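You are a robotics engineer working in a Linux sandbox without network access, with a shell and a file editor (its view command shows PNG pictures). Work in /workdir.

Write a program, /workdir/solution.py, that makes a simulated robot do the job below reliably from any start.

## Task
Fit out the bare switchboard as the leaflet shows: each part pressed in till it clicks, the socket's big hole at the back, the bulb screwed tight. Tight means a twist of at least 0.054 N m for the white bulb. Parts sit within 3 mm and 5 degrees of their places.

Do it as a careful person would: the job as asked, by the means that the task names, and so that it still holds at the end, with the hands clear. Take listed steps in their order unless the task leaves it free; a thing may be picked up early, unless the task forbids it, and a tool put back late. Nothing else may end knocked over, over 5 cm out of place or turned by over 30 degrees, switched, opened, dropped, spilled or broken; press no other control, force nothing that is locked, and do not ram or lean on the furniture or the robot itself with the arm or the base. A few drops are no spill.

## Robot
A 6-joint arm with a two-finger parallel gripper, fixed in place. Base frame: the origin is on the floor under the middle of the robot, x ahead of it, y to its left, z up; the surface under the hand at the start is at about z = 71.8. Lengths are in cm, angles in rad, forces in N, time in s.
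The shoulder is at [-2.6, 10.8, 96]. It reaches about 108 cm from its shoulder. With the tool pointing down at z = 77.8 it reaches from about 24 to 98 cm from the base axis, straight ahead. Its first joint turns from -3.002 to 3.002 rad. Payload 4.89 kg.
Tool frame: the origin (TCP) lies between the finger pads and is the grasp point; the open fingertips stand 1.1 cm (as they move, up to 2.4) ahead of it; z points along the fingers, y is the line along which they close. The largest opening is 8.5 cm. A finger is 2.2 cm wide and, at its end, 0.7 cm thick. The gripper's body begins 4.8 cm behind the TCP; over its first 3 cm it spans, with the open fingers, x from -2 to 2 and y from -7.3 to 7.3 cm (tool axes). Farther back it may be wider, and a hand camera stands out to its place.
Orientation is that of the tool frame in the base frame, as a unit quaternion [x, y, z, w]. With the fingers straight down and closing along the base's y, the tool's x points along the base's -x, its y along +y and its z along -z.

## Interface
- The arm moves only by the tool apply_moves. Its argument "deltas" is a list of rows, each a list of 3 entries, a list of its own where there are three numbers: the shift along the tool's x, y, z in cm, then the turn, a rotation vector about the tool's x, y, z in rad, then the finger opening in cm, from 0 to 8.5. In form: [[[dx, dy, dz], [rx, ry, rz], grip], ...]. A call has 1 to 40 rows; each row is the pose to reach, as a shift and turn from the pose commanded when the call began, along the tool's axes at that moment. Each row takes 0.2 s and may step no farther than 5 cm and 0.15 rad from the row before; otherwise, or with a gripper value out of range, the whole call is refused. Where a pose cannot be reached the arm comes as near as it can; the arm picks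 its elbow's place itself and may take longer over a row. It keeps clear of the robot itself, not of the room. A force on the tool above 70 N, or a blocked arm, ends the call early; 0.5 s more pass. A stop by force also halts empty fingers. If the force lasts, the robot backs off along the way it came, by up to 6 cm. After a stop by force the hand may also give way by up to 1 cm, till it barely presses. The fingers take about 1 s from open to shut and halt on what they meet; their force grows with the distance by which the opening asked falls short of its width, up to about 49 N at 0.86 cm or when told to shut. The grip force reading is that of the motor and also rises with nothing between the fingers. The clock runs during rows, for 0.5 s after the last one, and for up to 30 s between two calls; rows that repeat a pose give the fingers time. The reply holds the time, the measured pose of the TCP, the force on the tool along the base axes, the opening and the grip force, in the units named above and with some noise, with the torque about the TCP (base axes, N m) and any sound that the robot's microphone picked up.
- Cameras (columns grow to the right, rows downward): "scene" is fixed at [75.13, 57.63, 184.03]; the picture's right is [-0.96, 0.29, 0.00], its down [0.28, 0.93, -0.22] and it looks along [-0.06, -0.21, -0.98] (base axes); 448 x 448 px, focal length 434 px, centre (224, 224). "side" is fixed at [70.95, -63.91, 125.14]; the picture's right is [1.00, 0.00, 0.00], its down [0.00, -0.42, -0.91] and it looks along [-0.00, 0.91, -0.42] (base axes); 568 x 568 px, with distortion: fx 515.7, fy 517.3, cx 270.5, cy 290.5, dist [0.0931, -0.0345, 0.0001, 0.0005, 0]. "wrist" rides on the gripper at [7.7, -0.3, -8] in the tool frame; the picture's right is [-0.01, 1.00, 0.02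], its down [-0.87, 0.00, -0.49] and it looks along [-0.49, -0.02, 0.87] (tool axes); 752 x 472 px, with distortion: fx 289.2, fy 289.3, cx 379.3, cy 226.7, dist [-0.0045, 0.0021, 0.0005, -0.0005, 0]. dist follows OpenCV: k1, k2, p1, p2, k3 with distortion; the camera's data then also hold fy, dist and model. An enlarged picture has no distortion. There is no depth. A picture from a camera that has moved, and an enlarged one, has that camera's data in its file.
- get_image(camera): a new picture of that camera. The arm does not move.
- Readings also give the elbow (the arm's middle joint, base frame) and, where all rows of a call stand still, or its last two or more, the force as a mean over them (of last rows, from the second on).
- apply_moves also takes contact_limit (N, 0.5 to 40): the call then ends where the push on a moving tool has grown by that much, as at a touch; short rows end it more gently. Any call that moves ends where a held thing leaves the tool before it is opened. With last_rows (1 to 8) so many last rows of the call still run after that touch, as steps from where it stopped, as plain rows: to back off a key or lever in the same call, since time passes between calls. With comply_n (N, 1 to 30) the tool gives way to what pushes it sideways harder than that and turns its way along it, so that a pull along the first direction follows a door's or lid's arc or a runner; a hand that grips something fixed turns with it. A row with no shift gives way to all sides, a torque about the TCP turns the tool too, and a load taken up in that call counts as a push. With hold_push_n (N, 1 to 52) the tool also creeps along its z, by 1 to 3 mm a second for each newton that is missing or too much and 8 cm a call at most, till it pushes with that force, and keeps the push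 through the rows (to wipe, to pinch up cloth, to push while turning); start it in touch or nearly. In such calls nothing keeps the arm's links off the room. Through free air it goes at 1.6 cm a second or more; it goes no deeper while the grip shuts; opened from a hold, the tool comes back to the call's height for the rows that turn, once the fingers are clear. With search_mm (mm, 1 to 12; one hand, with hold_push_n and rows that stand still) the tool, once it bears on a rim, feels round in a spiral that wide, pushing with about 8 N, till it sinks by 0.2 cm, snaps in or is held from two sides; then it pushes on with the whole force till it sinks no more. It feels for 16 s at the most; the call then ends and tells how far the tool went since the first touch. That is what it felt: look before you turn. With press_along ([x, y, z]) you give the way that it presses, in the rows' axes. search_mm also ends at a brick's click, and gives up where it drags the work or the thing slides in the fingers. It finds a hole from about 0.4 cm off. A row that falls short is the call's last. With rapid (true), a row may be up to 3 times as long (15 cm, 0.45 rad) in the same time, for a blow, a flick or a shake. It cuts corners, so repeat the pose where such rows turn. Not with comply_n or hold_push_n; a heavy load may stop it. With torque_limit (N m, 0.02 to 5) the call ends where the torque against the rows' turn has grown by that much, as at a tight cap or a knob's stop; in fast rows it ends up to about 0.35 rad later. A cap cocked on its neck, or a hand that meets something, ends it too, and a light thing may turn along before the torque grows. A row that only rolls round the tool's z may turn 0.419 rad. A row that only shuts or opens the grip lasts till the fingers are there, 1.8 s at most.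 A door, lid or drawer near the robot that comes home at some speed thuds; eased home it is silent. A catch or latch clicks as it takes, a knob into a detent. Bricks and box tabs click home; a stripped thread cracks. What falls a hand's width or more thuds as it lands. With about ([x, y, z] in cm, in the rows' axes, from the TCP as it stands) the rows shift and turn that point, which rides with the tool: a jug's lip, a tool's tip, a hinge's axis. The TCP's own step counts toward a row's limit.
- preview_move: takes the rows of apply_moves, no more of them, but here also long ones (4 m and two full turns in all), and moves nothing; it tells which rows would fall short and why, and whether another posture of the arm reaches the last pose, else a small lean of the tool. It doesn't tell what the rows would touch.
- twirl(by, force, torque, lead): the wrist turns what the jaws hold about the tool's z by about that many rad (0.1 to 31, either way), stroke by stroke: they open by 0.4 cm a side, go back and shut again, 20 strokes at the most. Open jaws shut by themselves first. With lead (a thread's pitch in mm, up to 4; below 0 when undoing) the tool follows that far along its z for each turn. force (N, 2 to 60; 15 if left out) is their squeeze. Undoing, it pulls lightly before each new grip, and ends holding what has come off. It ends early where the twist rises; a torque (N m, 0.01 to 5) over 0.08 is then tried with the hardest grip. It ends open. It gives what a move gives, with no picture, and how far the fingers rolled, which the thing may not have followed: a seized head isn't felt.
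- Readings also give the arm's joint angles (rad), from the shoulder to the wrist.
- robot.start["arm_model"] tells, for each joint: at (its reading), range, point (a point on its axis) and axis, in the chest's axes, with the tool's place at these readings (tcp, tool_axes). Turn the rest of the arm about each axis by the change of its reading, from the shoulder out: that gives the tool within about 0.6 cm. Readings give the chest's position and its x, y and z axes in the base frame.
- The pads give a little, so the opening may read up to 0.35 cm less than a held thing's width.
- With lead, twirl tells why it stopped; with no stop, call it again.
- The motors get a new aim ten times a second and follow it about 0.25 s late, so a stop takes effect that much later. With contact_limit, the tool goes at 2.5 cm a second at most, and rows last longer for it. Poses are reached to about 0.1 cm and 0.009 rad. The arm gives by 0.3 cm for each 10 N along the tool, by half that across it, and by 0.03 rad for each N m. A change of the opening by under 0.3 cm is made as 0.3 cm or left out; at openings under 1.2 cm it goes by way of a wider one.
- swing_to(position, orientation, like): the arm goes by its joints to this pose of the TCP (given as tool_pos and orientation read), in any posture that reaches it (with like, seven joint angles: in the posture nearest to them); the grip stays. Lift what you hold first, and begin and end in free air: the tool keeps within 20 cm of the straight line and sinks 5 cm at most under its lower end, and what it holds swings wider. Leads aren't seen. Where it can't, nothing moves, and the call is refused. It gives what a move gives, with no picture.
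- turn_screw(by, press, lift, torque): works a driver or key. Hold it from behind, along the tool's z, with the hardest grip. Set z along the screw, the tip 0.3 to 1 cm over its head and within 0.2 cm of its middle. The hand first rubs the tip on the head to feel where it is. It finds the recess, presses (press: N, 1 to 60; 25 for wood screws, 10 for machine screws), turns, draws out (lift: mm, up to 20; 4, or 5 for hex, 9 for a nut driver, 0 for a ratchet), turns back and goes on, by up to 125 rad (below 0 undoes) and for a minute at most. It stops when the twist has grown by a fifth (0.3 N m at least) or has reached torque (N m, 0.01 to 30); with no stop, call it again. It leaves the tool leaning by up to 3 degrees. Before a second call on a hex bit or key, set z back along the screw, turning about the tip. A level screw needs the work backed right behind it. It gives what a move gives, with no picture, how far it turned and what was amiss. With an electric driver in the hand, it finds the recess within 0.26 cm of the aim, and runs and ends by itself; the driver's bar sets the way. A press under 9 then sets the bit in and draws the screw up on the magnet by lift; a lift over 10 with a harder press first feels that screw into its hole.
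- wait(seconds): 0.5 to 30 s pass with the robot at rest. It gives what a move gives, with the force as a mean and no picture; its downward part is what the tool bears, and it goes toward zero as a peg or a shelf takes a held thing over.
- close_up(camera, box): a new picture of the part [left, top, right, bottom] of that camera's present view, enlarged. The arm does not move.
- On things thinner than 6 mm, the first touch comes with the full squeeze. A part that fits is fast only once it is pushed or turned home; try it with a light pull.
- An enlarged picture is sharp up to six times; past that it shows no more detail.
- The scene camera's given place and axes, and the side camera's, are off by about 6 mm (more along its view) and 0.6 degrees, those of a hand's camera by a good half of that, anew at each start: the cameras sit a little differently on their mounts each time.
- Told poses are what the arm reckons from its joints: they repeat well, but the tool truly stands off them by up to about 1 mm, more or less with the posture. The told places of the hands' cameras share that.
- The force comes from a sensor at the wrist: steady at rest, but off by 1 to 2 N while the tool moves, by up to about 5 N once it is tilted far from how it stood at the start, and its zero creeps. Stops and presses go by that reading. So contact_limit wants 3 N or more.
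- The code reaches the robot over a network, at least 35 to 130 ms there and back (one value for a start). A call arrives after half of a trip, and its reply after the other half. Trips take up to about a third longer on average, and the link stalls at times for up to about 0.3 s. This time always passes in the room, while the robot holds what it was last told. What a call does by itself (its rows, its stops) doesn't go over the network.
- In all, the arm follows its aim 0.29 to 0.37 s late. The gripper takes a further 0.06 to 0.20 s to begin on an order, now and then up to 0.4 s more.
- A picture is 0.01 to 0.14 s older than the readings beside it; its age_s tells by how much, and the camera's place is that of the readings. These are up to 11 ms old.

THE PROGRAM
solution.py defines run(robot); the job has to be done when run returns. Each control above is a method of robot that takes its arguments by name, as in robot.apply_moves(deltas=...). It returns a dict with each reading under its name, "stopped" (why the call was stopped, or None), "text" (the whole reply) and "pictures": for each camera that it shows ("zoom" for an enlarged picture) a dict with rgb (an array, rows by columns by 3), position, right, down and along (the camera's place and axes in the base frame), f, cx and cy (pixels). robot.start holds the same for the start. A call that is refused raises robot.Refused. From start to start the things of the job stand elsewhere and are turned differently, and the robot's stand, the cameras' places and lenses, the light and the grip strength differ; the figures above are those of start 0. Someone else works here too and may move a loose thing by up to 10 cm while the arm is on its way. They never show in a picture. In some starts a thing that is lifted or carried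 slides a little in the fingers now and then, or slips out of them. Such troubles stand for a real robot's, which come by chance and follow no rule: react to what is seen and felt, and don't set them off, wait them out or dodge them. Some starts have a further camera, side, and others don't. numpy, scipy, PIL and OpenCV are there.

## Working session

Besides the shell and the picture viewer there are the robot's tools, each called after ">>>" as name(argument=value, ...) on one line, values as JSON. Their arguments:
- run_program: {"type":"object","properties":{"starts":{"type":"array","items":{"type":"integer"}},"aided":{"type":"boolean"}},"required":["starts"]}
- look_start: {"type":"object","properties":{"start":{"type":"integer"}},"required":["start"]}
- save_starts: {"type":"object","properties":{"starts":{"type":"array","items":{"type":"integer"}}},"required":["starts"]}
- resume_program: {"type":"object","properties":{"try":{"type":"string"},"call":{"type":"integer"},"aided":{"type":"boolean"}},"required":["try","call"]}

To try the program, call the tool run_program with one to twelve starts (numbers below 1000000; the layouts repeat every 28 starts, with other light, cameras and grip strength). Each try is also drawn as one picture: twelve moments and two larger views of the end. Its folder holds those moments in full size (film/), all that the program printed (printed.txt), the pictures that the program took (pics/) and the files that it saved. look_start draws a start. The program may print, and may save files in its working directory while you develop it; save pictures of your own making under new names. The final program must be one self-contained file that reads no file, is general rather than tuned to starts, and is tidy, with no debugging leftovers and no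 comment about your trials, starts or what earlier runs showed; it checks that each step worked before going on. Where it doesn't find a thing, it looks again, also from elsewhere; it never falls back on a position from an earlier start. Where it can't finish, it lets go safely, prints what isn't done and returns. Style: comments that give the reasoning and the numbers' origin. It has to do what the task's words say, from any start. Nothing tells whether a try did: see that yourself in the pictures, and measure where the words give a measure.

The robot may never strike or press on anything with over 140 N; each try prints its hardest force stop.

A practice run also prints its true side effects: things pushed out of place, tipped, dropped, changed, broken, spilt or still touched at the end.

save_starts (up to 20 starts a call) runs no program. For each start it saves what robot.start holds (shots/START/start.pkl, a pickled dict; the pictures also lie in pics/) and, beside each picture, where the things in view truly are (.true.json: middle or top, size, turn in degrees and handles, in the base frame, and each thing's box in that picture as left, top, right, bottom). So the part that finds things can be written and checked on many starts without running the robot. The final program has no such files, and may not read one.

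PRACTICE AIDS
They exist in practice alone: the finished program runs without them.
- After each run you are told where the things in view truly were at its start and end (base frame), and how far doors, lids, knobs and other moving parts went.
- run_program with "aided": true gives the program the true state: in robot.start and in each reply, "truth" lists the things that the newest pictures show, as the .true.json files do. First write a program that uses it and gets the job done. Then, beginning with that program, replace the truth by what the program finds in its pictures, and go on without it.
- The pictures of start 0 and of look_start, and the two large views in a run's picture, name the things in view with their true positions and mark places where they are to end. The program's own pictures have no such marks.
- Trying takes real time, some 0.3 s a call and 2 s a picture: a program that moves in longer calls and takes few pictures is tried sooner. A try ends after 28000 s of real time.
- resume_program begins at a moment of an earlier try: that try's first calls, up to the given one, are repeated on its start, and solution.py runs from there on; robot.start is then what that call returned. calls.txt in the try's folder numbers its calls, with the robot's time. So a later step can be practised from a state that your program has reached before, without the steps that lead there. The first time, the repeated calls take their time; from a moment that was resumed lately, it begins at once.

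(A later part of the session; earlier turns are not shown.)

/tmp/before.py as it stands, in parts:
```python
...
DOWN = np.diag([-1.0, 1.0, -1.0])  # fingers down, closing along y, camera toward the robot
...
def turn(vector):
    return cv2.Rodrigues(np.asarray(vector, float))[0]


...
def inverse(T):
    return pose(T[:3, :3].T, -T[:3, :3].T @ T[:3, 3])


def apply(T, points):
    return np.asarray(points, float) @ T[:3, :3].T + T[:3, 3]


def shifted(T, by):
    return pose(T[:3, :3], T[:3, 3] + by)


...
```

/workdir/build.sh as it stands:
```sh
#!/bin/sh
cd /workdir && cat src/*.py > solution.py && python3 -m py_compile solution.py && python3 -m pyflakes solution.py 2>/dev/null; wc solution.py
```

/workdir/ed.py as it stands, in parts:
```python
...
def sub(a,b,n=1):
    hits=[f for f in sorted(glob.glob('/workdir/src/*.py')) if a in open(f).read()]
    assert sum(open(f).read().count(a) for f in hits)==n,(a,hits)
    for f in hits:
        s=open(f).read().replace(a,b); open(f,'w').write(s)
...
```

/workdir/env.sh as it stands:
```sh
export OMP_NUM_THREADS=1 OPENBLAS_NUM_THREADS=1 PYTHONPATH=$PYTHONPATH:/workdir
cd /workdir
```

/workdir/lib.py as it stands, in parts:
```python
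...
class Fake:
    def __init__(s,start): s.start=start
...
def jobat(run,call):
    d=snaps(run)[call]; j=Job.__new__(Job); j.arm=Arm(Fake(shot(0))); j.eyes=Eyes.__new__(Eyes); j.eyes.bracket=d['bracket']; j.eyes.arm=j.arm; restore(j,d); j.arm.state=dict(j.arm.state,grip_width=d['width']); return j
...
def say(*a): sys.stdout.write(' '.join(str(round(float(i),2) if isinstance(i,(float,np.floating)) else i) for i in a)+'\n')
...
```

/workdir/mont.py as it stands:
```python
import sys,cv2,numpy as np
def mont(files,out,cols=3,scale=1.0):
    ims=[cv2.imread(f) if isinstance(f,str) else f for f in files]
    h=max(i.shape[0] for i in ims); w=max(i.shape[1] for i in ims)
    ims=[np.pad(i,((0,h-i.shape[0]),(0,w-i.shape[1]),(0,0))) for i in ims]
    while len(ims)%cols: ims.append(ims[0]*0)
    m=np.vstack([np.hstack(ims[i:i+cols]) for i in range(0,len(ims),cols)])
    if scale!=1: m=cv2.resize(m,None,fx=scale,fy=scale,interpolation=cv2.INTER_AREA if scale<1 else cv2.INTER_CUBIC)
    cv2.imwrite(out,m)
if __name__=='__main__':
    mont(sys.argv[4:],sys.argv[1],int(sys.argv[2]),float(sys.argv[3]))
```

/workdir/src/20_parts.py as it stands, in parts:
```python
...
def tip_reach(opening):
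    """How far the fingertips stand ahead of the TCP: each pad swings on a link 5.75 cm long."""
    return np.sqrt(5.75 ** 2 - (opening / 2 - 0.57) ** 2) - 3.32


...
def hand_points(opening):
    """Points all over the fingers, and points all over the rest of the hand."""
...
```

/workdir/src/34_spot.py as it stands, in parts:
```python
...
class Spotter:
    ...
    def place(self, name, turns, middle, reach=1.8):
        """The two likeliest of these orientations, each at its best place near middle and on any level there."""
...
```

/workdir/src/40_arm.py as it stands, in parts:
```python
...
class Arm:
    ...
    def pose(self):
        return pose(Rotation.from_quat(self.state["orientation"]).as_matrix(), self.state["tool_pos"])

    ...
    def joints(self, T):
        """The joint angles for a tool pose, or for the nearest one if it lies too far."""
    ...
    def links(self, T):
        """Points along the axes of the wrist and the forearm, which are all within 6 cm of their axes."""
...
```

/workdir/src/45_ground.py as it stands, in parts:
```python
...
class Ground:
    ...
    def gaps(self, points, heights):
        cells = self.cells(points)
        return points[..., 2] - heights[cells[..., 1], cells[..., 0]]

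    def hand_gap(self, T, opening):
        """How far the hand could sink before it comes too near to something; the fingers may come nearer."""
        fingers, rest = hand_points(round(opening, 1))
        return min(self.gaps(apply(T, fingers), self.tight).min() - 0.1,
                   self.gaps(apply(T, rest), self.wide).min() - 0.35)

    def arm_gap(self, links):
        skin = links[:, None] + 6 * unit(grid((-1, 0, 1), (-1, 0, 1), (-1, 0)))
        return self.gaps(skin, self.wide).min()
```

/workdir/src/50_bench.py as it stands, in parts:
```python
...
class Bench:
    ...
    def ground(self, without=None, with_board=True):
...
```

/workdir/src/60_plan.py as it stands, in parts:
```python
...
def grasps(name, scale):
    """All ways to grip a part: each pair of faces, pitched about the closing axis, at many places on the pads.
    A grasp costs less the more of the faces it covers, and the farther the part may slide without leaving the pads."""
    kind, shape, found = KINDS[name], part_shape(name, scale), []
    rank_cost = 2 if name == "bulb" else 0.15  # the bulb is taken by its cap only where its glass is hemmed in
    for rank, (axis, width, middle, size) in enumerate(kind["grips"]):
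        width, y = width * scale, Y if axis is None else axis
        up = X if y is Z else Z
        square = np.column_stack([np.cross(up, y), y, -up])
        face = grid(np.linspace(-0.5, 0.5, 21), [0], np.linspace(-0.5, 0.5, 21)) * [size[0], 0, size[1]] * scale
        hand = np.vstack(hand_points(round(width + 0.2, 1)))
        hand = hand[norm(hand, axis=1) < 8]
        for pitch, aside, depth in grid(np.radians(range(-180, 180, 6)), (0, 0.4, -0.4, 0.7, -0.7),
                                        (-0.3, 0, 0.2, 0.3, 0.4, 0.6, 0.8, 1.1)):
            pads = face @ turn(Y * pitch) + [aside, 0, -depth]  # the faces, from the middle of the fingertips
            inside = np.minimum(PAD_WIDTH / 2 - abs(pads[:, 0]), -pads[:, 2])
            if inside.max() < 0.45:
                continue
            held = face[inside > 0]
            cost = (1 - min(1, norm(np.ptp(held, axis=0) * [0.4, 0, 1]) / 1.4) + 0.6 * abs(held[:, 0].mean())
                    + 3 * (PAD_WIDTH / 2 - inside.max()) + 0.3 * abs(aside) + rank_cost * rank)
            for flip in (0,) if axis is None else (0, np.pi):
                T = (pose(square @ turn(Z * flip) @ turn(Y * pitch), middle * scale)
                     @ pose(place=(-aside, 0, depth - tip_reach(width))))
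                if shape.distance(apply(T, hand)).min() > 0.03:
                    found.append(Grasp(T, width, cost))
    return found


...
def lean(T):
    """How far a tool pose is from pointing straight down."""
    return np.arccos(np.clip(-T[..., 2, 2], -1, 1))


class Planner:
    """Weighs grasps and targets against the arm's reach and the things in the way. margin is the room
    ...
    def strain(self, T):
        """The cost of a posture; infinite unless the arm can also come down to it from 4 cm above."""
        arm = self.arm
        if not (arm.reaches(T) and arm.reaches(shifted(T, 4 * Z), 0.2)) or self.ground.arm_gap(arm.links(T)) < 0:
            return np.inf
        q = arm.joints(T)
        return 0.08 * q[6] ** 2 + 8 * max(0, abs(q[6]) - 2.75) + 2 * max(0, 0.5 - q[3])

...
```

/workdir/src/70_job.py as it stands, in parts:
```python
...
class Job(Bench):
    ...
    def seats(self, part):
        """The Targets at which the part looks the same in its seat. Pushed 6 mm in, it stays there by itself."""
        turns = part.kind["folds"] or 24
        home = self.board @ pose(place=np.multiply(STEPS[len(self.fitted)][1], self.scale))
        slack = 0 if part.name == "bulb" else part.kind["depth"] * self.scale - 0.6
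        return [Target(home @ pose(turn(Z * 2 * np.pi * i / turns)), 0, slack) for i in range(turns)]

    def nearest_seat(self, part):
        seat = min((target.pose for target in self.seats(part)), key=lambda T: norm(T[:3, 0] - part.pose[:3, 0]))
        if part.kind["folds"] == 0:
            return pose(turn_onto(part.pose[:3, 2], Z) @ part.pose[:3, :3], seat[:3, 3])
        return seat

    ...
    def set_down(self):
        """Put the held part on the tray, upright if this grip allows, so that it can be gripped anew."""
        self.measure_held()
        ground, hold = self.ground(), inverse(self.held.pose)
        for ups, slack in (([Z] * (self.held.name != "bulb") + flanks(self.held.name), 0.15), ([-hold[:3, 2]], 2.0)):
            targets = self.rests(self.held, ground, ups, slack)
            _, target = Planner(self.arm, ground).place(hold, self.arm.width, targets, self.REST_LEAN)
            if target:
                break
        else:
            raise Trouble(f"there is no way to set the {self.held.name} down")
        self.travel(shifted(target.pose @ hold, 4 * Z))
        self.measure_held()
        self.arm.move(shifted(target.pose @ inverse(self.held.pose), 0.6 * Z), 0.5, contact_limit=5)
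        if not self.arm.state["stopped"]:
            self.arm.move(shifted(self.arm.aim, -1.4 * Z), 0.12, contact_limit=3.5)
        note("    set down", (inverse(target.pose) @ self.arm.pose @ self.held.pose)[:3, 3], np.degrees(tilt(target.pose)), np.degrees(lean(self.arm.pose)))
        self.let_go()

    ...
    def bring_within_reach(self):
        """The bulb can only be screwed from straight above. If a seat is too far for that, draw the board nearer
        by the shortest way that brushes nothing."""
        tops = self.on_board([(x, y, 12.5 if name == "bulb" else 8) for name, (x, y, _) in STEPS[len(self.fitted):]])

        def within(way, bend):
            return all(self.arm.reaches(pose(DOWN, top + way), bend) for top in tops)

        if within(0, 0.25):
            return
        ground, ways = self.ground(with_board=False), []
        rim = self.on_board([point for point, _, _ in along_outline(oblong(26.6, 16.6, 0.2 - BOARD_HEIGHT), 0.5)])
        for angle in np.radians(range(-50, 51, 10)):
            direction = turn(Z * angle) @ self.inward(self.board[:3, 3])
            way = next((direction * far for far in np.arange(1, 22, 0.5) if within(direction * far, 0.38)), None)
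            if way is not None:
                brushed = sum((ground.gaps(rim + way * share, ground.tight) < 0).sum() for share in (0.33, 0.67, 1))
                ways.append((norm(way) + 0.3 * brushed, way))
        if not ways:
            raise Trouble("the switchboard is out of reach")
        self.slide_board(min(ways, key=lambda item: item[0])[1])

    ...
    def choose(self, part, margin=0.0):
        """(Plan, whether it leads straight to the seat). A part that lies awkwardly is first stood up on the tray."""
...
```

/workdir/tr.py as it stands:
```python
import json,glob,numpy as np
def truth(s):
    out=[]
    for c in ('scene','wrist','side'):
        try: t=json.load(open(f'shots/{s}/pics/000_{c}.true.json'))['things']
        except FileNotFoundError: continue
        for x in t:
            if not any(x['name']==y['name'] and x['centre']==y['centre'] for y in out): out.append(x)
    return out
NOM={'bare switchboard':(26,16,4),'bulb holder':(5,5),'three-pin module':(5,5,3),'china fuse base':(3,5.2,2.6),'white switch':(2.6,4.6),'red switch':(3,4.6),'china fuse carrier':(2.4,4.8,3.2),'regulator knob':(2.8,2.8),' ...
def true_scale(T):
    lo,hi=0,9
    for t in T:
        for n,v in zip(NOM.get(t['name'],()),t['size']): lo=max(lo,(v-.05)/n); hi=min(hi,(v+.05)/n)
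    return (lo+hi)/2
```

```bash
cd /workdir && . ./env.sh && cat lib.py | head -80; cat ed.py; cat src/45_ground.py
```

```text
import glob,pickle,sys,time,json
for _f in sorted(glob.glob('/workdir/src/*.py')): exec(compile(open(_f).read(),_f,'exec'))
from mont import mont
from tr import truth,true_scale
np.set_printoptions(precision=2,suppress=True,linewidth=200)
cv2.setNumThreads(1)
TN={'three-pin module':'socket','china fuse base':'fuse base','fan regulator':'regulator','china fuse carrier':'fuse carrier','regulator knob':'knob','blue adaptor':'adaptor','white bulb':'bulb'}
def draw(sh,T,v,im=None,col=(0,255,0)):
    im=v.rgb[...,::-1].copy() if im is None else im
    idx,_=sh.edges_seen(apply(inverse(T),v.eye)); d=sh.tangent[idx]*sh.length[idx,None]*.3
    for a,b in zip(v.project(apply(T,sh.point[idx]-d)),v.project(apply(T,sh.point[idx]+d))): cv2.line(im,tuple((a*16).astype(int)),tuple((b*16).astype(int)),col,1,cv2.LINE_AA,4)
    return im
class Fake:
    def __init__(s,start): s.start=start
def shot(s): return pickle.load(open(f'/workdir/shots/{s}/start.pkl','rb'))
def load(run):
    d=pickle.load(open(glob.glob(f'/workdir/runs/{run}')[-1]+'/data.pkl','rb'))
    for p in d['pics']: p['rgb']=cv2.imdecode(p['rgb'],1)
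    return d
def hview(d,i):
    p=d['pics'][i]; v=View(p,d['mount']); tool=v.told@inverse(d['bracket'])
    for lo,hi in hand_boxes(np.clip(p['grip'],0,8.5))[:12]: v.cover(apply(tool,grid(*zip(lo-.08,hi+.08))))
    return v
def shade(v): return (v.rgb[...,::-1]*(.55+.45*v.free[...,None])+(1-v.free[...,None])*[60,0,0]).astype('u1').copy()
def rpic(run,n):
    f=glob.glob(f'/workdir/runs/{run}/pics/{n:03d}_*.png')[-1]; p=json.load(open(f[:-3]+'json')); p['rgb']=cv2.imread(f)[...,::-1]; return p
def callpics(run):
    """call number -> picture number"""
    d=glob.glob(f'/workdir/runs/{run}')[-1]
    cs=[(int(l.split()[0]),float(l.split()[1])) for l in open(d+'/calls.txt') if 'close_up' in l or 'get_image' in l]
    ps=sorted(int(f.split('/')[-1].split('_')[0]) for f in glob.glob(d+'/pics/*.png')); ps=[p for p in ps if p]
    return [(c,t,p) for (c,t),p in zip(cs,ps)]
import re
def rig(run):
    d=glob.glob(f'/workdir/runs/{run}')[-1]; s=shot(int(run.split('start')[1])); a=Arm(Fake(s)); br=inverse(a.pose)@camera_pose(s['pictures']['wrist'])
    L=open(d+'/printed.txt').read(); x=np.array(re.findall(r'calibration \[(.*?)\]',L)[-1].split(),float); t=float(re.search(r'touch (\S+)',L).group(1))
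    return br,shifted(pose(turn(x[4:7]),x[7:10]),-t*br[2,:3])
def snaps(run): return pickle.load(open(f'/workdir/runs/{run}/snaps.pkl','rb'))
def jobat(run,call):
    d=snaps(run)[call]; j=Job.__new__(Job); j.arm=Arm(Fake(shot(0))); j.eyes=Eyes.__new__(Eyes); j.eyes.bracket=d['bracket']; j.eyes.arm=j.arm; restore(j,d); j.arm.state=dict(j.arm.state,grip_width=d['width']); return j
def viewat(run,call):
    return jobat(run,call).eyes.from_hand(rpic(run,[p for c,t,p in callpics(run) if c==call][0]))
def say(*a): sys.stdout.write(' '.join(str(round(float(i),2) if isinstance(i,(float,np.floating)) else i) for i in a)+'\n')
def reinspect(run,calls,radius=11,lost=None):
    """replay an inspect; returns job, views, found"""
    j=jobat(run,calls[0]); vs=[viewat(run,c) for c in calls]; it=iter(vs); j.look=lambda *a,**k:next(it)
    return j,vs,j.inspect(vs[0].on_level(vs[0].size/2,j.table+2),radius,lost)
def crop(im,v,p,r=4):
    c=v.project(p); h=r*v.density(p); M=np.array([[200/h,0,200-c[0]*200/h],[0,200/h,200-c[1]*200/h]]); return cv2.warpAffine(im,M,(400,400),flags=cv2.INTER_CUBIC)
import glob
def sub(a,b,n=1):
    hits=[f for f in sorted(glob.glob('/workdir/src/*.py')) if a in open(f).read()]
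    assert sum(open(f).read().count(a) for f in hits)==n,(a,hits)
    for f in hits:
        s=open(f).read().replace(a,b); open(f,'w').write(s)
def block(a,z,b):
    """replace from a up to (not including) z"""
    f,=[f for f in glob.glob('/workdir/src/*.py') if a in open(f).read()]; s=open(f).read(); assert s.count(a)==1; i=s.index(a); k=s.index(z,i+1) if z else len(s)
    open(f,'w').write(s[:i]+b+s[k:])
# ------------------------------------------------------------------ what is in the way


class Ground:
    """The height of everything on the table, as a map. What is clear of it can also be reached from above."""

    CELL, HALF = 0.15, 480

    def __init__(self, middle, solids, known):
        """solids are the corners of convex things; known are points round the part of the counter that was seen."""
        self.origin = middle[:2] - self.HALF * self.CELL
        outside = np.ones((2 * self.HALF,) * 2, np.uint8)
        cv2.fillConvexPoly(outside, cv2.convexHull(self.cells(known, clip=False).astype(np.int32)), 0)
        # Behind the work stand jars and a stove, which are not mapped: the ground there is taken to rise steeply.
        beyond = cv2.distanceTransform(outside, cv2.DIST_L2, 3) * self.CELL
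        self.exact = (middle[2] + np.clip(2.5 * (beyond - 3), 0, 12.5)).astype(np.float32)
        for corners in solids:
            self.add(corners)
        self.tight = cv2.dilate(self.exact, np.ones((3, 3)))  # grown sideways by 1.5 mm
        self.wide = cv2.dilate(self.exact, cv2.getStructuringElement(cv2.MORPH_ELLIPSE, (11, 11)))  # by 7.5 mm
        self.roomy = cv2.dilate(self.wide, np.ones((19, 19)))  # by over 2 cm, as fast moves cut corners

    def cells(self, points, clip=True):
        cells = np.rint((points[..., :2] - self.origin) / self.CELL).astype(int)
        return np.clip(cells, 0, 2 * self.HALF - 1) if clip else cells

    def add(self, corners):
        planes = np.unique(ConvexHull(corners).equations.round(5), axis=0)
        (x0, y0), (x1, y1) = self.cells(corners).min(0), self.cells(corners).max(0) + 1
        flat = np.dstack(np.meshgrid(np.arange(x0, x1), np.arange(y0, y1))) * self.CELL + self.origin
        up = planes[:, 2] >= 0
        bound = -(flat @ planes[:, :2].T + planes[:, 3]) / np.where(up, np.maximum(planes[:, 2], 1e-7), planes[:, 2])
        top, bottom = bound[..., up].min(2), bound[..., ~up].max(2)
        window = self.exact[y0:y1, x0:x1]
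        window[...] = np.where(top >= bottom, np.maximum(window, top), window)

    def level(self, points):
        return points[..., 2] - self.gaps(points, self.exact)

    def gaps(self, points, heights):
        cells = self.cells(points)
        return points[..., 2] - heights[cells[..., 1], cells[..., 0]]

    def hand_gap(self, T, opening):
        """How far the hand could sink before it comes too near to something; the fingers may come nearer."""
        fingers, rest = hand_points(round(opening, 1))
        return min(self.gaps(apply(T, fingers), self.tight).min() - 0.1,
                   self.gaps(apply(T, rest), self.wide).min() - 0.35)

    def arm_gap(self, links):
        skin = links[:, None] + 6 * unit(grid((-1, 0, 1), (-1, 0, 1), (-1, 0)))
        return self.gaps(skin, self.wide).min()
```

```bash
cd /workdir && . ./env.sh && cat > exp/w3.py <<'EOF'
exec(open('lib.py').read())
run='030_start343'
j=jobat(run,463)
part=[p for p in j.loose if p.name=='adaptor'][0]
plan,direct=j.choose(part)
say(plan.cost,direct,plan.grasp.pose[:3,3],plan.grasp.cost,plan.target.slack)
g=j.ground(part); T=plan.target.pose@plan.grasp.pose
say(j.arm.joints(T),Planner(j.arm,g).strain(T),g.hand_gap(T,plan.grasp.width),g.hand_gap(T,plan.grasp.width+.7),g.arm_gap(j.arm.links(T)))
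for c in (471,491,511,531):
    j=jobat(run,c+1); g=j.ground(); hold=inverse(j.held.pose); t=j.seats(j.held)[0]; T=t.pose@hold
    say(c,hold[:3,3],j.arm.joints(T),Planner(j.arm,g).strain(T),g.hand_gap(T,j.arm.width),g.hand_gap(T,j.arm.width+.7),g.arm_gap(j.arm.links(T)),Planner(j.arm,g).place(hold,j.arm.width,j.seats(j.held),3.5)[0])
    f,r=hand_points(round(j.arm.width,1)); P=apply(T,r); gg=g.gaps(P,g.wide); say('   worst',r[gg.argmin()],P[gg.argmin()],gg.min())
say(j.clutter,j.board[:3,3],j.leaflet)
EOF
python3 exp/w3.py; grep -n "def ground" -A32 src/50_bench.py
```

```text
0.16 True [ 0.   -1.15  4.08] 0.15 0.87
[ 0.27  1.17  0.    0.6   1.77  1.57 -0.28] 0.01 0.23 0.32 20.81
471 [ 0.01 -1.12  4.15] [ 0.27  1.17  0.    0.6   1.77  1.57 -0.28] 0.01 -1.76 -1.76 20.88 inf
   worst [-1.95 -7.3  -8.96] [92.21 31.19 89.86] -1.41
491 [ 0.   -1.18  4.06] [ 0.27  1.17  0.    0.6   1.77  1.57 -0.28] 0.01 -6.0 -6.0 20.79 inf
   worst [-1.95 -7.3  -4.8 ] [92.15 31.17 85.62] -5.65
511 [ 0.01 -1.18  4.1 ] [ 0.27  1.17  0.    0.6   1.77  1.57 -0.28] 0.01 -5.96 -5.96 20.83 inf
   worst [-1.95 -7.3  -4.8 ] [92.16 31.16 85.66] -5.61
531 [ 0.01 -1.13  4.08] [ 0.27  1.17  0.    0.6   1.77  1.57 -0.28] 0.01 0.23 0.33 20.81 0.01
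   worst [ 1.45 -2.85 -1.43] [86.97 33.22 82.26] 4.03
[array([35.68, 79.09, 74.13]), array([91.7 , 63.71, 74.13]), array([87.7 , 73.71, 74.13]), array([30.93, 82.66, 74.13]), array([32.68, 85.41, 74.13]), array([37.93, 88.41, 74.13]), array([27.93, 88.91, 74.13]), array([29.18, 75.66, 74.13]), array([71.57, 83.96, 74.13]), array([70.07, 85.71, 74.13]), array([37.05, 57.85, 74.13])] [79.96 42.77 76.54] [array([[ 85.76,  25.4 ,  72.08],
       [ 85.88,  25.49,  72.08],
       [ 95.69,  32.96,  98.7 ],
       [ 95.81,  33.05,  98.7 ],
       [109.3 ,  -6.41,  72.33],
       [109.42,  -6.32,  72.33],
       [119.23,   1.14,  98.95],
       [119.35,   1.23,  98.95],
       [ 86.31,  25.32,  72.08],
       [109.38,  -5.87,  72.33],
       [119.52,   1.63,  72.3 ],
       [ 96.44,  32.82,  72.05],
       [ 90.35,  19.86,  72.12],
       [105.34,  -0.41,  72.28],
       [119.69,  10.2 ,  72.24],
       [104.69,  30.48,  72.08]]), array([[ 86.31,  25.32,  72.08],
       [109.38,  -5.87,  72.33],
       [123.73,   4.75,  72.29],
       [100.66,  35.94,  72.04],
       [ 86.31,  25.33,  72.37],
       [109.38,  -5.87,  72.62],
       [123.73,   4.75,  72.58],
       [100.66,  35.94,  72.33]])]
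51:    def ground(self, without=None, with_board=True):
52-        solids = self.leaflet + self.tray_solids() + (self.board_solids() if with_board else [])
53-        solids += [rod(1.6, -1.8, 1.3, n=8) + place for place in self.clutter]
54-        solids += [rod(0.4, -1, 0, n=8) + place for place in self.felt]
55-        solids += [apply(part.pose, corners)
56-                   for part in self.loose if part is not without for corners in part.shape.solids]
57-        known = [circle(45, 0) + self.arm.base, self.on_board(oblong(34, 22, 0))] + self.tray_solids()
58-        known += [circle(5, 0) + place for place in self.picked + [part.middle for part in self.loose]]
59-        middle = self.board[:3, 3] + 20 * self.inward(self.board[:3, 3])
60-        return Ground(np.r_[middle[:2], self.table], solids, np.vstack(known))
61-
62-    # ---- getting about
63-
64-    def room(self, ground, T, heights):
65-        """The height to spare under the hand, its load and the arm."""
66-        points = np.vstack(hand_points(round(float(np.clip(self.arm.width, 0, WIDE_OPEN)), 1)))[::3]
67-        if self.held:
68-            points = np.vstack([points, apply(self.held.pose, self.held.shape.corners)])
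69-        return min(ground.gaps(apply(T, points), heights).min(), ground.arm_gap(self.arm.links(T)))
70-
71-    def route(self, goal):
72-        """Rows to the goal: straight if that is clear, else up, across and down, as low as will do.
73-        Where there is no room for a wide berth, the rows are short, so that they cut no corners."""
74-        arm, ground, start = self.arm, self.ground(), self.arm.aim
75-
76-        def clear(rows, heights, spare):
77-            return all(arm.passes(T) and self.room(ground, T, heights) > spare for T in rows)
78-
79-        brisk = 2.2 if self.held else arm.ROW_SHIFT  # a part that slips out at speed tumbles far
80-        for heights, step in ((ground.roomy, brisk), (ground.wide, 1.5), (ground.tight, 0.8)):
81-            rows = arm.line(start, goal, step)
82-            if clear([start] + rows, heights, 1.5):
83-                return rows
```

```bash
cd /workdir && . ./env.sh && cat > exp/w4.py <<'EOF'
exec(open('lib.py').read())
run='031_start351'
for c in (498,548,598):
    j=jobat(run,c)
    part=[p for p in j.loose if p.name=='adaptor'][0]
    seat=j.nearest_seat(part); pl=Planner(j.arm,j.ground(part)); z=3.58*j.scale
    rows=[]
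    for yaw in np.radians(range(0,360,15)):
        for angle in (0,.15,-.15):
            T=seat @ pose(turn(Z * yaw) @ DOWN @ turn(Y * angle), z * Z) @ pose(place=-tip_reach(0) * Z)
            rows.append((pl.strain(T)+3*lean(T)+10*(pl.ground.hand_gap(T,0)<-.2),np.degrees(yaw),angle,pl.strain(T),pl.ground.hand_gap(T,0),j.arm.joints(T)[3],j.arm.joints(shifted(T,4*Z))[3]))
    rows=np.array(sorted(rows)); say(c); say(rows[:3]); say(rows[rows[:,2]==0][:3])
EOF
python3 exp/w4.py
```

```text
498
[[ 0.45 60.   -0.15  0.    1.77  0.7   0.66]
 [ 0.45 45.   -0.15  0.    1.77  0.69  0.65]
 [ 0.46 75.   -0.15  0.01  1.77  0.69  0.65]]
[[  inf  0.    0.     inf  1.93  0.29  0.16]
 [  inf 15.    0.     inf  1.93  0.29  0.16]
 [  inf 30.    0.     inf  1.93  0.29  0.16]]
548
[[ 0.45 60.   -0.15  0.    1.77  0.7   0.67]
 [ 0.45 45.   -0.15  0.    1.77  0.69  0.65]
 [ 0.46 75.   -0.15  0.01  1.77  0.7   0.66]]
[[  inf  0.    0.     inf  1.93  0.3   0.18]
 [  inf 15.    0.     inf  1.93  0.3   0.18]
 [  inf 30.    0.     inf  1.93  0.3   0.18]]
598
[[ 0.37 60.    0.    0.37  1.93  0.31  0.2 ]
 [ 0.38 45.    0.    0.38  1.93  0.31  0.2 ]
 [ 0.38 75.    0.    0.38  1.93  0.31  0.2 ]]
[[ 0.37 60.    0.    0.37  1.93  0.31  0.2 ]
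 [ 0.38 45.    0.    0.38  1.93  0.31  0.2 ]
 [ 0.38 75.    0.    0.38  1.93  0.31  0.2 ]]
```

```bash
cd /workdir && . ./env.sh && cat > exp/e40.py <<'EOF'
exec(open('ed.py').read())
sub('''    rank_cost = 2 if name == "bulb" else 0.15  # the bulb is taken by its cap only where its glass is hemmed in
''','''    # The bulb is taken by its cap only where its glass is hemmed in. The adaptor's second grip lies 1 cm
    # off the middle of its pins, so that a push cants them.
    rank_cost = {"bulb": 2, "adaptor": 1.2}.get(name, 0.15)
''')
sub('if within(0, 0.25):','if within(0, 0.29):')
sub('''    def __init__(self, middle, solids, known):
        """solids are the corners of convex things; known are points round the part of the counter that was seen."""
''','''    def __init__(self, middle, solids, known, berth):
        """solids are the corners of convex things; known are points round the part of the counter that was seen;
        berth is how far the arm and the body of the hand are to keep off them sideways."""
''')
sub('''        self.wide = cv2.dilate(self.exact, cv2.getStructuringElement(cv2.MORPH_ELLIPSE, (11, 11)))  # by 7.5 mm
        self.roomy = cv2.dilate(self.wide, np.ones((19, 19)))  # by over 2 cm, as fast moves cut corners
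''','''        disc = cv2.getStructuringElement(cv2.MORPH_ELLIPSE, (2 * round(berth / self.CELL) + 1,) * 2)
        self.wide = cv2.dilate(self.exact, disc)
        self.roomy = cv2.dilate(self.wide, np.ones((19, 19)))  # by 1.35 cm more, as fast moves cut corners
''')
sub('def ground(self, without=None, with_board=True):','def ground(self, without=None, with_board=True, berth=0.75):')
sub('solids, np.vstack(known))','solids, np.vstack(known), berth)')
sub('''        ground, hold = self.ground(), inverse(self.held.pose)
        _, target = Planner(arm, ground).place(hold, arm.width, self.seats(self.held), self.SEAT_LEAN)
        if target is None:
            return self.set_down()
''','''        hold = inverse(self.held.pose)
        for berth in (0.75, 0.45):  # the part never sits in the fingers quite as planned
            ground = self.ground(berth=berth)
            _, target = Planner(arm, ground).place(hold, arm.width, self.seats(self.held), self.SEAT_LEAN)
            if target:
                break
        else:
            return self.set_down()
''')
EOF
python3 exp/e40.py && ./build.sh && cat > exp/w5.py <<'EOF'
exec(open('lib.py').read())
import os
for r in sorted(glob.glob('runs/03[01]*')):
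    run=os.path.basename(r); L=open(r+'/log.txt').read().splitlines(); i=[k for k,l in enumerate(L) if '== adaptor' in l][0]
    c=int([l for l in L[i:] if ' plan ' in l][0].split()[0])
    j=jobat(run,c); part=[p for p in j.loose if p.name=='adaptor'][0]; t=time.time()
    plan,direct=j.choose(part)
    say(run,direct,plan.cost,'Y' if plan.grasp.width/j.scale>3.8 else 'X',np.degrees([lean(part.pose@plan.grasp.pose),lean(plan.target.pose@plan.grasp.pose)]),plan.grasp.pose[:3,3],j.ground(part).hand_gap(plan.target.pose@plan.grasp.pose,plan.grasp.width),time.time()-t)
EOF
python3 exp/w5.py
```

```text
  2336  15548 125587 solution.py
030_start336 True 0.31 Y [0. 0.] [0.   0.14 4.01] 0.31 3.33
030_start337 True 0.28 Y [0. 0.] [0.   0.14 3.87] 0.14 3.36
030_start338 True 0.31 Y [0. 0.] [0.   0.14 4.02] 0.32 3.31
030_start339 True 3.03 X [6. 6.] [-0.   -0.92  4.78] 0.89 3.84
030_start340 True 0.3 Y [0. 0.] [0.   0.14 4.01] 0.31 3.3
030_start341 True 0.3 Y [0. 0.] [0.   0.16 4.02] 0.22 3.31
030_start342 True 0.41 Y [0. 0.] [0.   0.16 4.3 ] 0.46 3.35
030_start343 True 0.39 Y [0. 0.] [0.   0.16 4.44] 0.63 3.39
030_start344 True 0.52 Y [0. 0.] [0.   0.14 4.03] 0.32 3.45
030_start345 True 0.24 Y [0. 0.] [0.   0.16 4.47] 0.65 3.28
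030_start346 False 1.0 Y [12. 12.] [0.43 0.15 4.43] 1.88 12.19
030_start353 True 0.25 Y [0. 0.] [0.   0.14 3.79] 0.1 3.77
031_start347 True 0.36 Y [0.24 0.  ] [0.   0.15 4.09] 0.35 3.33
031_start348 True 0.59 Y [0. 0.] [0.   0.15 3.89] 0.15 3.31
031_start349 True 0.18 Y [0. 0.] [0.   0.16 4.3 ] 0.46 3.29
031_start350 True 0.13 Y [0. 0.] [0.   0.15 4.13] 0.37 3.34
031_start351 True 0.97 Y [0. 0.] [0.   0.14 4.  ] 0.3 3.49
031_start352 True 0.56 Y [0. 0.] [0.   0.14 3.79] 0.09 3.32
031_start354 True 0.19 Y [0. 0.] [0.   0.15 3.97] 0.2 3.21
031_start355 True 0.63 Y [0. 0.] [0.   0.15 4.38] 0.6 3.81
031_start356 True 0.53 Y [0. 0.] [0.   0.14 4.03] 0.32 3.32
031_start357 True 0.76 Y [0. 0.] [-0.4   0.16  4.67] 0.06 3.42
031_start358 True 0.33 Y [0. 0.] [0.   0.15 4.08] 0.35 3.3
031_start363 True 0.35 Y [0. 0.] [0.   0.15 4.35] 0.58 3.35
```

```bash
cd /workdir && cat src/50_bench.py
```

```text
# ------------------------------------------------------------------ the workplace


class Trouble(Exception):
    """A step did not work as planned."""


class NoWay(Trouble):
    """A move was not begun, as it has no room."""


class Lost(Trouble):
    """A thing was sought everywhere, in vain."""


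class Bench:
    """What is known of the workplace, how it is found out, and how to get about in it."""

    def __init__(self, robot):
        self.arm = Arm(robot)
        self.eyes = Eyes(robot, self.arm)
        self.table, self.scale = ROUGH_TABLE, 1.0
        self.board = self.tray = self.leaflet = None
        self.loose, self.clutter = [], []  # Parts lying about; places of things that are no parts, such as eggshells
        self.felt = []  # places where a fingertip may have met something unseen
        self.picked = []  # places where parts have lain, so nothing else stands there
        self.fitted = []  # Parts, posed in the board's frame
        self.held = None  # a Part, posed in the tool frame

    # ---- the map

    def on_board(self, place):
        return apply(self.board, np.multiply(place, self.scale))

    def bearing(self, point):
        return heading(point - self.arm.base)

    def inward(self, point):
        return unit((self.arm.base - point) * [1, 1, 0])

    @property
    def assembly(self):
        return board_shape(self.scale, len(self.fitted))

    def board_solids(self):
        return [apply(self.board, corners) for corners in self.assembly.solids]

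    def tray_solids(self):
        return [] if self.tray is None else [apply(self.tray, corners * self.scale) for _, corners in TRAY_SOLIDS]

    def ground(self, without=None, with_board=True, berth=0.75):
        solids = self.leaflet + self.tray_solids() + (self.board_solids() if with_board else [])
        solids += [rod(1.6, -1.8, 1.3, n=8) + place for place in self.clutter]
        solids += [rod(0.4, -1, 0, n=8) + place for place in self.felt]
        solids += [apply(part.pose, corners)
                   for part in self.loose if part is not without for corners in part.shape.solids]
        known = [circle(45, 0) + self.arm.base, self.on_board(oblong(34, 22, 0))] + self.tray_solids()
        known += [circle(5, 0) + place for place in self.picked + [part.middle for part in self.loose]]
        middle = self.board[:3, 3] + 20 * self.inward(self.board[:3, 3])
        return Ground(np.r_[middle[:2], self.table], solids, np.vstack(known), berth)

    # ---- getting about

    def room(self, ground, T, heights):
        """The height to spare under the hand, its load and the arm."""
        points = np.vstack(hand_points(round(float(np.clip(self.arm.width, 0, WIDE_OPEN)), 1)))[::3]
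        if self.held:
            points = np.vstack([points, apply(self.held.pose, self.held.shape.corners)])
        return min(ground.gaps(apply(T, points), heights).min(), ground.arm_gap(self.arm.links(T)))

    def route(self, goal):
        """Rows to the goal: straight if that is clear, else up, across and down, as low as will do.
        Where there is no room for a wide berth, the rows are short, so that they cut no corners."""
        arm, ground, start = self.arm, self.ground(), self.arm.aim

        def clear(rows, heights, spare):
            return all(arm.passes(T) and self.room(ground, T, heights) > spare for T in rows)

        brisk = 2.2 if self.held else arm.ROW_SHIFT  # a part that slips out at speed tumbles far
        for heights, step in ((ground.roomy, brisk), (ground.wide, 1.5), (ground.tight, 0.8)):
            rows = arm.line(start, goal, step)
            if clear([start] + rows, heights, 1.5):
                return rows
            for lift, back in sorted(itertools.product((0, 2, 4, 7, 11, 16, 24), (0, 2, 6, 14, 25)), key=sum):
                level = max(start[2, 3], goal[2, 3]) + lift
                a, b = (shifted(T, Z * (level - T[2, 3]) + back * self.inward(T[:3, 3])) for T in (start, goal))
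                up, across, down = arm.line(start, a, 2.2), arm.line(a, b, step), arm.line(b, goal, 2)
                if clear([a] + across, heights, 1.5) and clear(up + down[:-1], ground.tight, 0):
                    return up + across + down
        raise NoWay("no clear way there")

    def travel(self, goal):
        stopped = self.arm.follow(self.route(goal) + [goal] * 2)
        if stopped:
            raise Trouble(f"stopped on the way: {stopped}")
        self.arm.tare()

    def go_to_any(self, poses):
        ground = self.ground()
        for T in poses:
            if self.arm.reaches(T) and self.room(ground, T, ground.roomy) > 2:
                with contextlib.suppress(NoWay):
                    return self.travel(T)
        raise NoWay("no place to look from")

    def look(self, point, radius, side=0.0, yaw=0.0):
        """Move to where the point is in clear view, and take its picture."""
        distance = max(20, radius / np.tan(self.eyes.field_half))
        self.go_to_any(self.eyes.vantage(point, distance + more, self.bearing(point) + yaw, lean, side)
                       for more in (0, 6, 14) for lean in (0.1, 0.25, 0.4, 0.6))
        return self.zoom(point, radius)

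    def zoom(self, point, radius):
        view = self.eyes.zoom(point, radius)
        for corners in self.held.shape.solids if self.held else ():
            view.cover(apply(self.eyes.tool(view) @ self.held.pose, rounded(corners, 0.08)))
        return view

    # ---- finding the large things

    def look_round(self):
        """Find the board and the leaflet from afar, measure board and camera from near, then find the tray."""
        start = self.arm.pose[:3, 3]
        for swing in (0, 0.5, -0.6):  # the arm may hide the board from the scene camera
            if swing:
                self.stand_back(self.bearing(start) + swing)
            scene = self.eyes.scene()
            middle = scene.on_level(scene.centre, self.table + BOARD_HEIGHT)
            share, self.board, self.scale = find_board(scene, middle, 50, SIZES)
            if share > 0.62:
                break
        front, leaflet = self.locate_leaflet()
        for _ in range(4):
            if self.calibrate():
                break
        else:
            raise Trouble("the switchboard was not found")
        front.pose = front.told @ self.eyes.mount
        self.place_leaflet(front, leaflet, 6)
        self.locate_tray()

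    def post(self, bearing, lean=0.0):
        """A tool pose over the counter's front edge, higher than anything on it."""
        R = turn(Z * bearing)
        return pose(R @ DOWN @ turn(-Y * lean), np.r_[(self.arm.base + 52 * R[:, 0])[:2], self.table + 35])

    def stand_back(self, bearing):
        """Look out over the counter from a post. The way there is an arc, since a straight one would fold
        the arm back against its mast."""
        first = self.bearing(self.arm.aim[:3, 3])
        angles = np.linspace(first, bearing, 1 + int(abs(bearing - first) / 0.35), endpoint=False)
        posts = [self.arm.aim] + [self.post(angle) for angle in angles] + [self.post(bearing, 0.55)] * 2
        self.arm.follow([T for a, b in zip(posts, posts[1:]) for T in self.arm.line(a, b)])

    def beside_board(self, swing):
        """The point on the table that lies so many rad round the robot from the board."""
        return self.arm.base + turn(Z * swing) @ (np.r_[self.board[:2, 3], self.table] - self.arm.base)

    def locate_leaflet(self):
        """The leaflet is the one tall thing near the work. Returns a view of it, and its place."""
        for swing in (-0.4, 0.4, -0.7, -0.15):
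            self.stand_back(self.bearing(self.beside_board(swing)))
            view = self.eyes.wide()
            place = self.place_leaflet(view, self.beside_board(swing), 30)
            if place is not None:
                return view, place
        raise Trouble("the leaflet was not found")

    def place_leaflet(self, view, near, radius):
        share, T, scale = find_leaflet(view, np.r_[near[:2], self.table], radius)
        note("leaflet", share, T[:3, 3], heading(T[:, 0]), scale)
        if share < 0.52:
            return None
        self.leaflet = [apply(T, corners * scale) for corners in (LEAFLET_BULK, LEAFLET_FOOT)]
        return T[:3, 3]

    def calibrate(self):
        """Measure the board's pose and size and the camera's mount from five views with the wrist turned
        different ways. False if they disagree, as when the board was moved meanwhile."""
        self.eyes.mount = np.eye(4)
        views, found = [self.look(self.board[:3, 3], 16)], []
        share, board, scale = find_board(views[0], np.r_[self.board[:2, 3], self.table + BOARD_HEIGHT], 16, SIZES)
        note("board", share, board[:3, 3], scale)
        if share < 0.5:
            return False
        # One view can't tell size from distance, so the table's rough height settles both for now.
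        eye = views[0].eye
        farther = (eye[2] - self.table) / (eye[2] - board[2, 3] + BOARD_HEIGHT * scale)
        middle, scale = eye + (board[:3, 3] - eye) * farther, round(scale * farther, 3)
        self.board, self.scale = levelled(pose(board[:3, :3], middle)), scale
        for yaw in (None, 0.3, 1.9, -1.3, -2.6):
            if yaw is not None:
                self.go_to_any(self.eyes.vantage(middle + back * self.inward(middle), distance,
                                                 self.bearing(middle) + yaw)
                               for distance in (19, 24, 30) for back in (0, 3, 6, 9, 13, 18))
                views.append(self.eyes.zoom(middle, 12))
            _, T, _ = find_board(views[-1], middle, 4, [scale])  # half a turn of the wrist doubles the mount's error
            T = fit_pose(board_shape(scale), T, views[-1:], (0.3, 0.15), slack=(0.02, 0.02, 0.1, 2, 2, 1))
            found.append(Edges(board_shape(scale), T, views[-1], 0.2))

        def unpack(x):
            return shifted(turned(self.board, Z * x[0], middle), x[1:4]), pose(turn(x[4:7]), x[7:10]), 1 + x[10]

        def misfit(x, spread):
            T, mount, growth = unpack(x)
            errors = np.concatenate([e.errors(T, e.view.told @ mount, growth) for e in found]) / spread
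            weights = np.concatenate([20 * e.strength * e.length / max(100, e.length.sum()) for e in found])
            # The mount is told to be off by about 0.35 cm and 0.007 rad.
            return np.r_[np.sign(errors) * np.sqrt(weights * np.log1p(errors ** 2)), x[4:7] / 0.007, x[7:10] / 0.35]

        x = np.zeros(11)
        for spread in (0.5, 0.1, 0.02):
            x = least_squares(misfit, x, args=(spread,)).x
        board, mount, growth = unpack(x)
        agreed = [(abs(e.errors(board, e.view.told @ mount, growth)) < 0.1) @ e.length / max(40, e.length.sum())
                  for e in found]
        note("calibration", x, np.array(agreed))
        if min(agreed) < 0.5:
            return False
        self.board, self.scale = board, round(scale * growth, 4)
        self.eyes.cast = np.median(np.vstack([view.greys() for view in views]), 0)  # the counter round it is grey
        self.table = board[2, 3] - BOARD_HEIGHT * self.scale
        # With the tool always down, the views can't tell the camera's height on it from the board's: a touch can.
        error = self.feel_board()
        note("touch", error)
        if abs(error) > 1.3:
            return False
        self.board, self.table = shifted(board, Z * error), self.table + error
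        self.eyes.mount = shifted(mount, -error * self.eyes.bracket[2, :3])
        return edge_share(board_shape(self.scale), self.board, [self.look(middle, 10)], 0.1) > 0.6

    def feel_board(self):
        """How much higher than thought the board's top is, felt with shut fingers between its rows of holes."""
        arm, spot = self.arm, self.on_board((-1, -0.5, 0))
        yaw = self.bearing(spot) + wrap(2 * (heading(self.board[:, 0]) - self.bearing(spot) - np.pi / 2)) / 2
        arm.opening = 0.0
        leans = [turn(Z * yaw) @ DOWN @ turn(-Y * lean) for lean in (0, 0.15, 0.3, 0.5)]
        self.go_to_any(pose(R, spot + height * Z - tip_reach(0) * R[:, 2]) for height in (3, 5) for R in leans)
        arm.stay(3)
        arm.move(shifted(arm.aim, Z * (spot[2] + 1.2 + tip_reach(0) - arm.aim[2, 3])), 0.5, contact_limit=4)
        arm.move(shifted(arm.aim, -2.8 * Z), 0.15, contact_limit=4)
        tips = apply(arm.pose, oblong(PAD_WIDTH, 1, tip_reach(0)))[:, 2].min()
        arm.move(shifted(arm.pose, 5 * Z + self.inward(spot)), 2)
        arm.jaws(WIDE_OPEN)
        return tips - spot[2]

    def locate_tray(self):
        """Seek the tray on either side of the board, and confirm it in a view of its own."""
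        for swing in (0.4, -0.4, 0.7, 0.0):
            tray = pose(place=self.beside_board(swing) + 6 * self.inward(self.beside_board(swing)))
            for shown, radius in ((20, 24), (15, 8)):
                view = self.look(tray[:3, 3], shown)
                view.cover(self.on_board(box(26.6, 16.6, -3.6, 0)))
                share, tray = find_tray(view, np.r_[tray[:2, 3], self.table], radius, self.scale)
                note("tray", share, tray[:3, 3], heading(tray[:, 0]))
            if share > 0.5:
                self.tray = levelled(tray, self.table)
                return
        raise Trouble("the tray with the parts was not found")

    def check_board(self, *views):
        """Whether the views show the board still about where it was. If so, its pose is brought up to date.
        The fit leaves the height free: seen at a graze, the arm's error of 1 mm in it would pass for 3 mm sideways."""
        share, seen = max((fit_board(views, self.board, self.assembly, reaches + (0.25, 0.15, 0.08), LEVEL)
                           for reaches in ((), (0.9, 0.6, 0.4))), key=lambda item: item[0])
        note("    board", share, (seen - self.board)[:3, 3])
        if share > 0.55:
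            self.board = levelled(seen, self.board[2, 3])
        return share > 0.55

    def require_board(self):
        view = self.zoom(self.arm.pose[:3, 3], 15)
        if not self.check_board(view):
            raise Trouble("the switchboard is no longer where it was")
        return view

    def locate_board(self):
        """Make sure of the board's place from above; someone may have moved it."""
        for shown, side in ((13, 0), (13, 0.3), (20, -0.3), (13, 0), (13, 0.3)):
            view = self.look(self.board[:3, 3], shown, side)
            if self.check_board(view):
                return
            share, seen, _ = find_board(view, self.board[:3, 3], shown + 3, [self.scale], len(self.fitted))
            note("    board sought", share, seen[:3, 3])
            if share > 0.45:
                self.board = levelled(seen, self.board[2, 3])
        raise Trouble("the switchboard was not found again")

    # ---- finding the parts

    def wanted(self):
        return [name for name, _ in STEPS[len(self.fitted):]]

    def inspect(self, point, radius, lost=None):
        """Look at a spot from the left and the right, and bring the map of it up to date. Returns the parts seen."""
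        views = [self.look(point, radius, side) for side in (0.35, -0.35)]
        support = Ground(np.r_[point[:2], self.table], self.tray_solids() + self.board_solids(), circle(200, 0))
        sockets = np.vstack([apply(self.tray, RACK_HOLES * self.scale), self.on_board([seat for _, seat in STEPS])])
        others = [(self.assembly, self.board), (Shape(TRAY_SOLIDS, (), self.scale, 3), shifted(self.tray, -0.1 * Z))]
        spotter = Spotter(views, support, sockets, others, self.scale)

        def covered(place):
            return norm((place - point)[:2]) < 1.6 * radius - 1 and spotter.shows(place, 2.5)

        kept = [part for part in self.loose if not covered(part.middle)]
        known = kept + [part.at(self.board @ part.pose) for part in self.fitted]
        spotter.others += obstacles(kept)
        found, strange = spotter.parts(sorted(set(self.wanted())), point, 1.6 * radius,
                                       [part for part in self.loose if covered(part.middle)], known, lost)
        self.loose = found + [part for part in kept if all(other.distance(part.middle) > 0 for other in found)]
        strange += [place for place in self.clutter
                    if not covered(place) and all(part.distance(place) > 1 for part in found)]
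        self.clutter = [place for place in strange if place[2] < self.board[2, 3]]  # none lies on the board
        note("    seen", [(p.name, round(float(p.score), 2), round(np.degrees(tilt(p.pose)))) for p in found], len(strange))
        return found

    def search(self, middle, enough, lost=None, spots=14):
        """Inspect spots ever farther round middle, till enough is found. The spots overlap by a part's size."""
        inward = self.inward(middle)
        offsets = grid((0, 1, -1, 2, -2), (0, 1, -1, 2, -2)) @ [19 * np.cross(Z, inward), 12 * inward]
        for offset in sorted(offsets, key=norm)[:spots]:
            spot = np.r_[(middle + offset)[:2], self.table + 2]
            if not enough() and 40 < norm((spot - self.arm.base)[:2]) < 108:
                with contextlib.suppress(NoWay):
                    self.inspect(spot, 11, lost)

    def survey(self):
        def all_seen():
            seen = [part.name for part in self.loose]
            return all(seen.count(name) >= self.wanted().count(name) for name in self.wanted())
        self.search(self.tray[:3, 3], all_seen, spots=9)

    def find(self, name, last_seen):
        """A part of this name, freshly measured from near. If it is not where it was, seek it round there."""
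        def candidates(parts):
            return sorted((part for part in parts if part.name == name), key=lambda part: norm(part.middle - last_seen))

        for sweep in range(4):
            for _ in range(3):
                for part in candidates(self.loose)[:1]:
                    seen = candidates(self.inspect(part.middle, 7 + 1.5 * sweep, name if sweep else None))
                    if seen and norm(seen[0].middle - part.middle) < 6:
                        return seen[0]
                    self.loose, last_seen = [other for other in self.loose if other is not part], part.middle
            if sweep < 3:
                print(f"Looking for the {name}.")
                self.locate_board()
                if sweep:
                    self.locate_tray()
                    self.loose = []
                self.search((last_seen, self.tray[:3, 3], self.board[:3, 3])[sweep],
                            lambda: candidates(self.loose), name)
        raise Lost(f"the {name} is nowhere to be seen")
```

```bash
cd /workdir; cp solution.py sol_032.py
```

```text
(no output)
```

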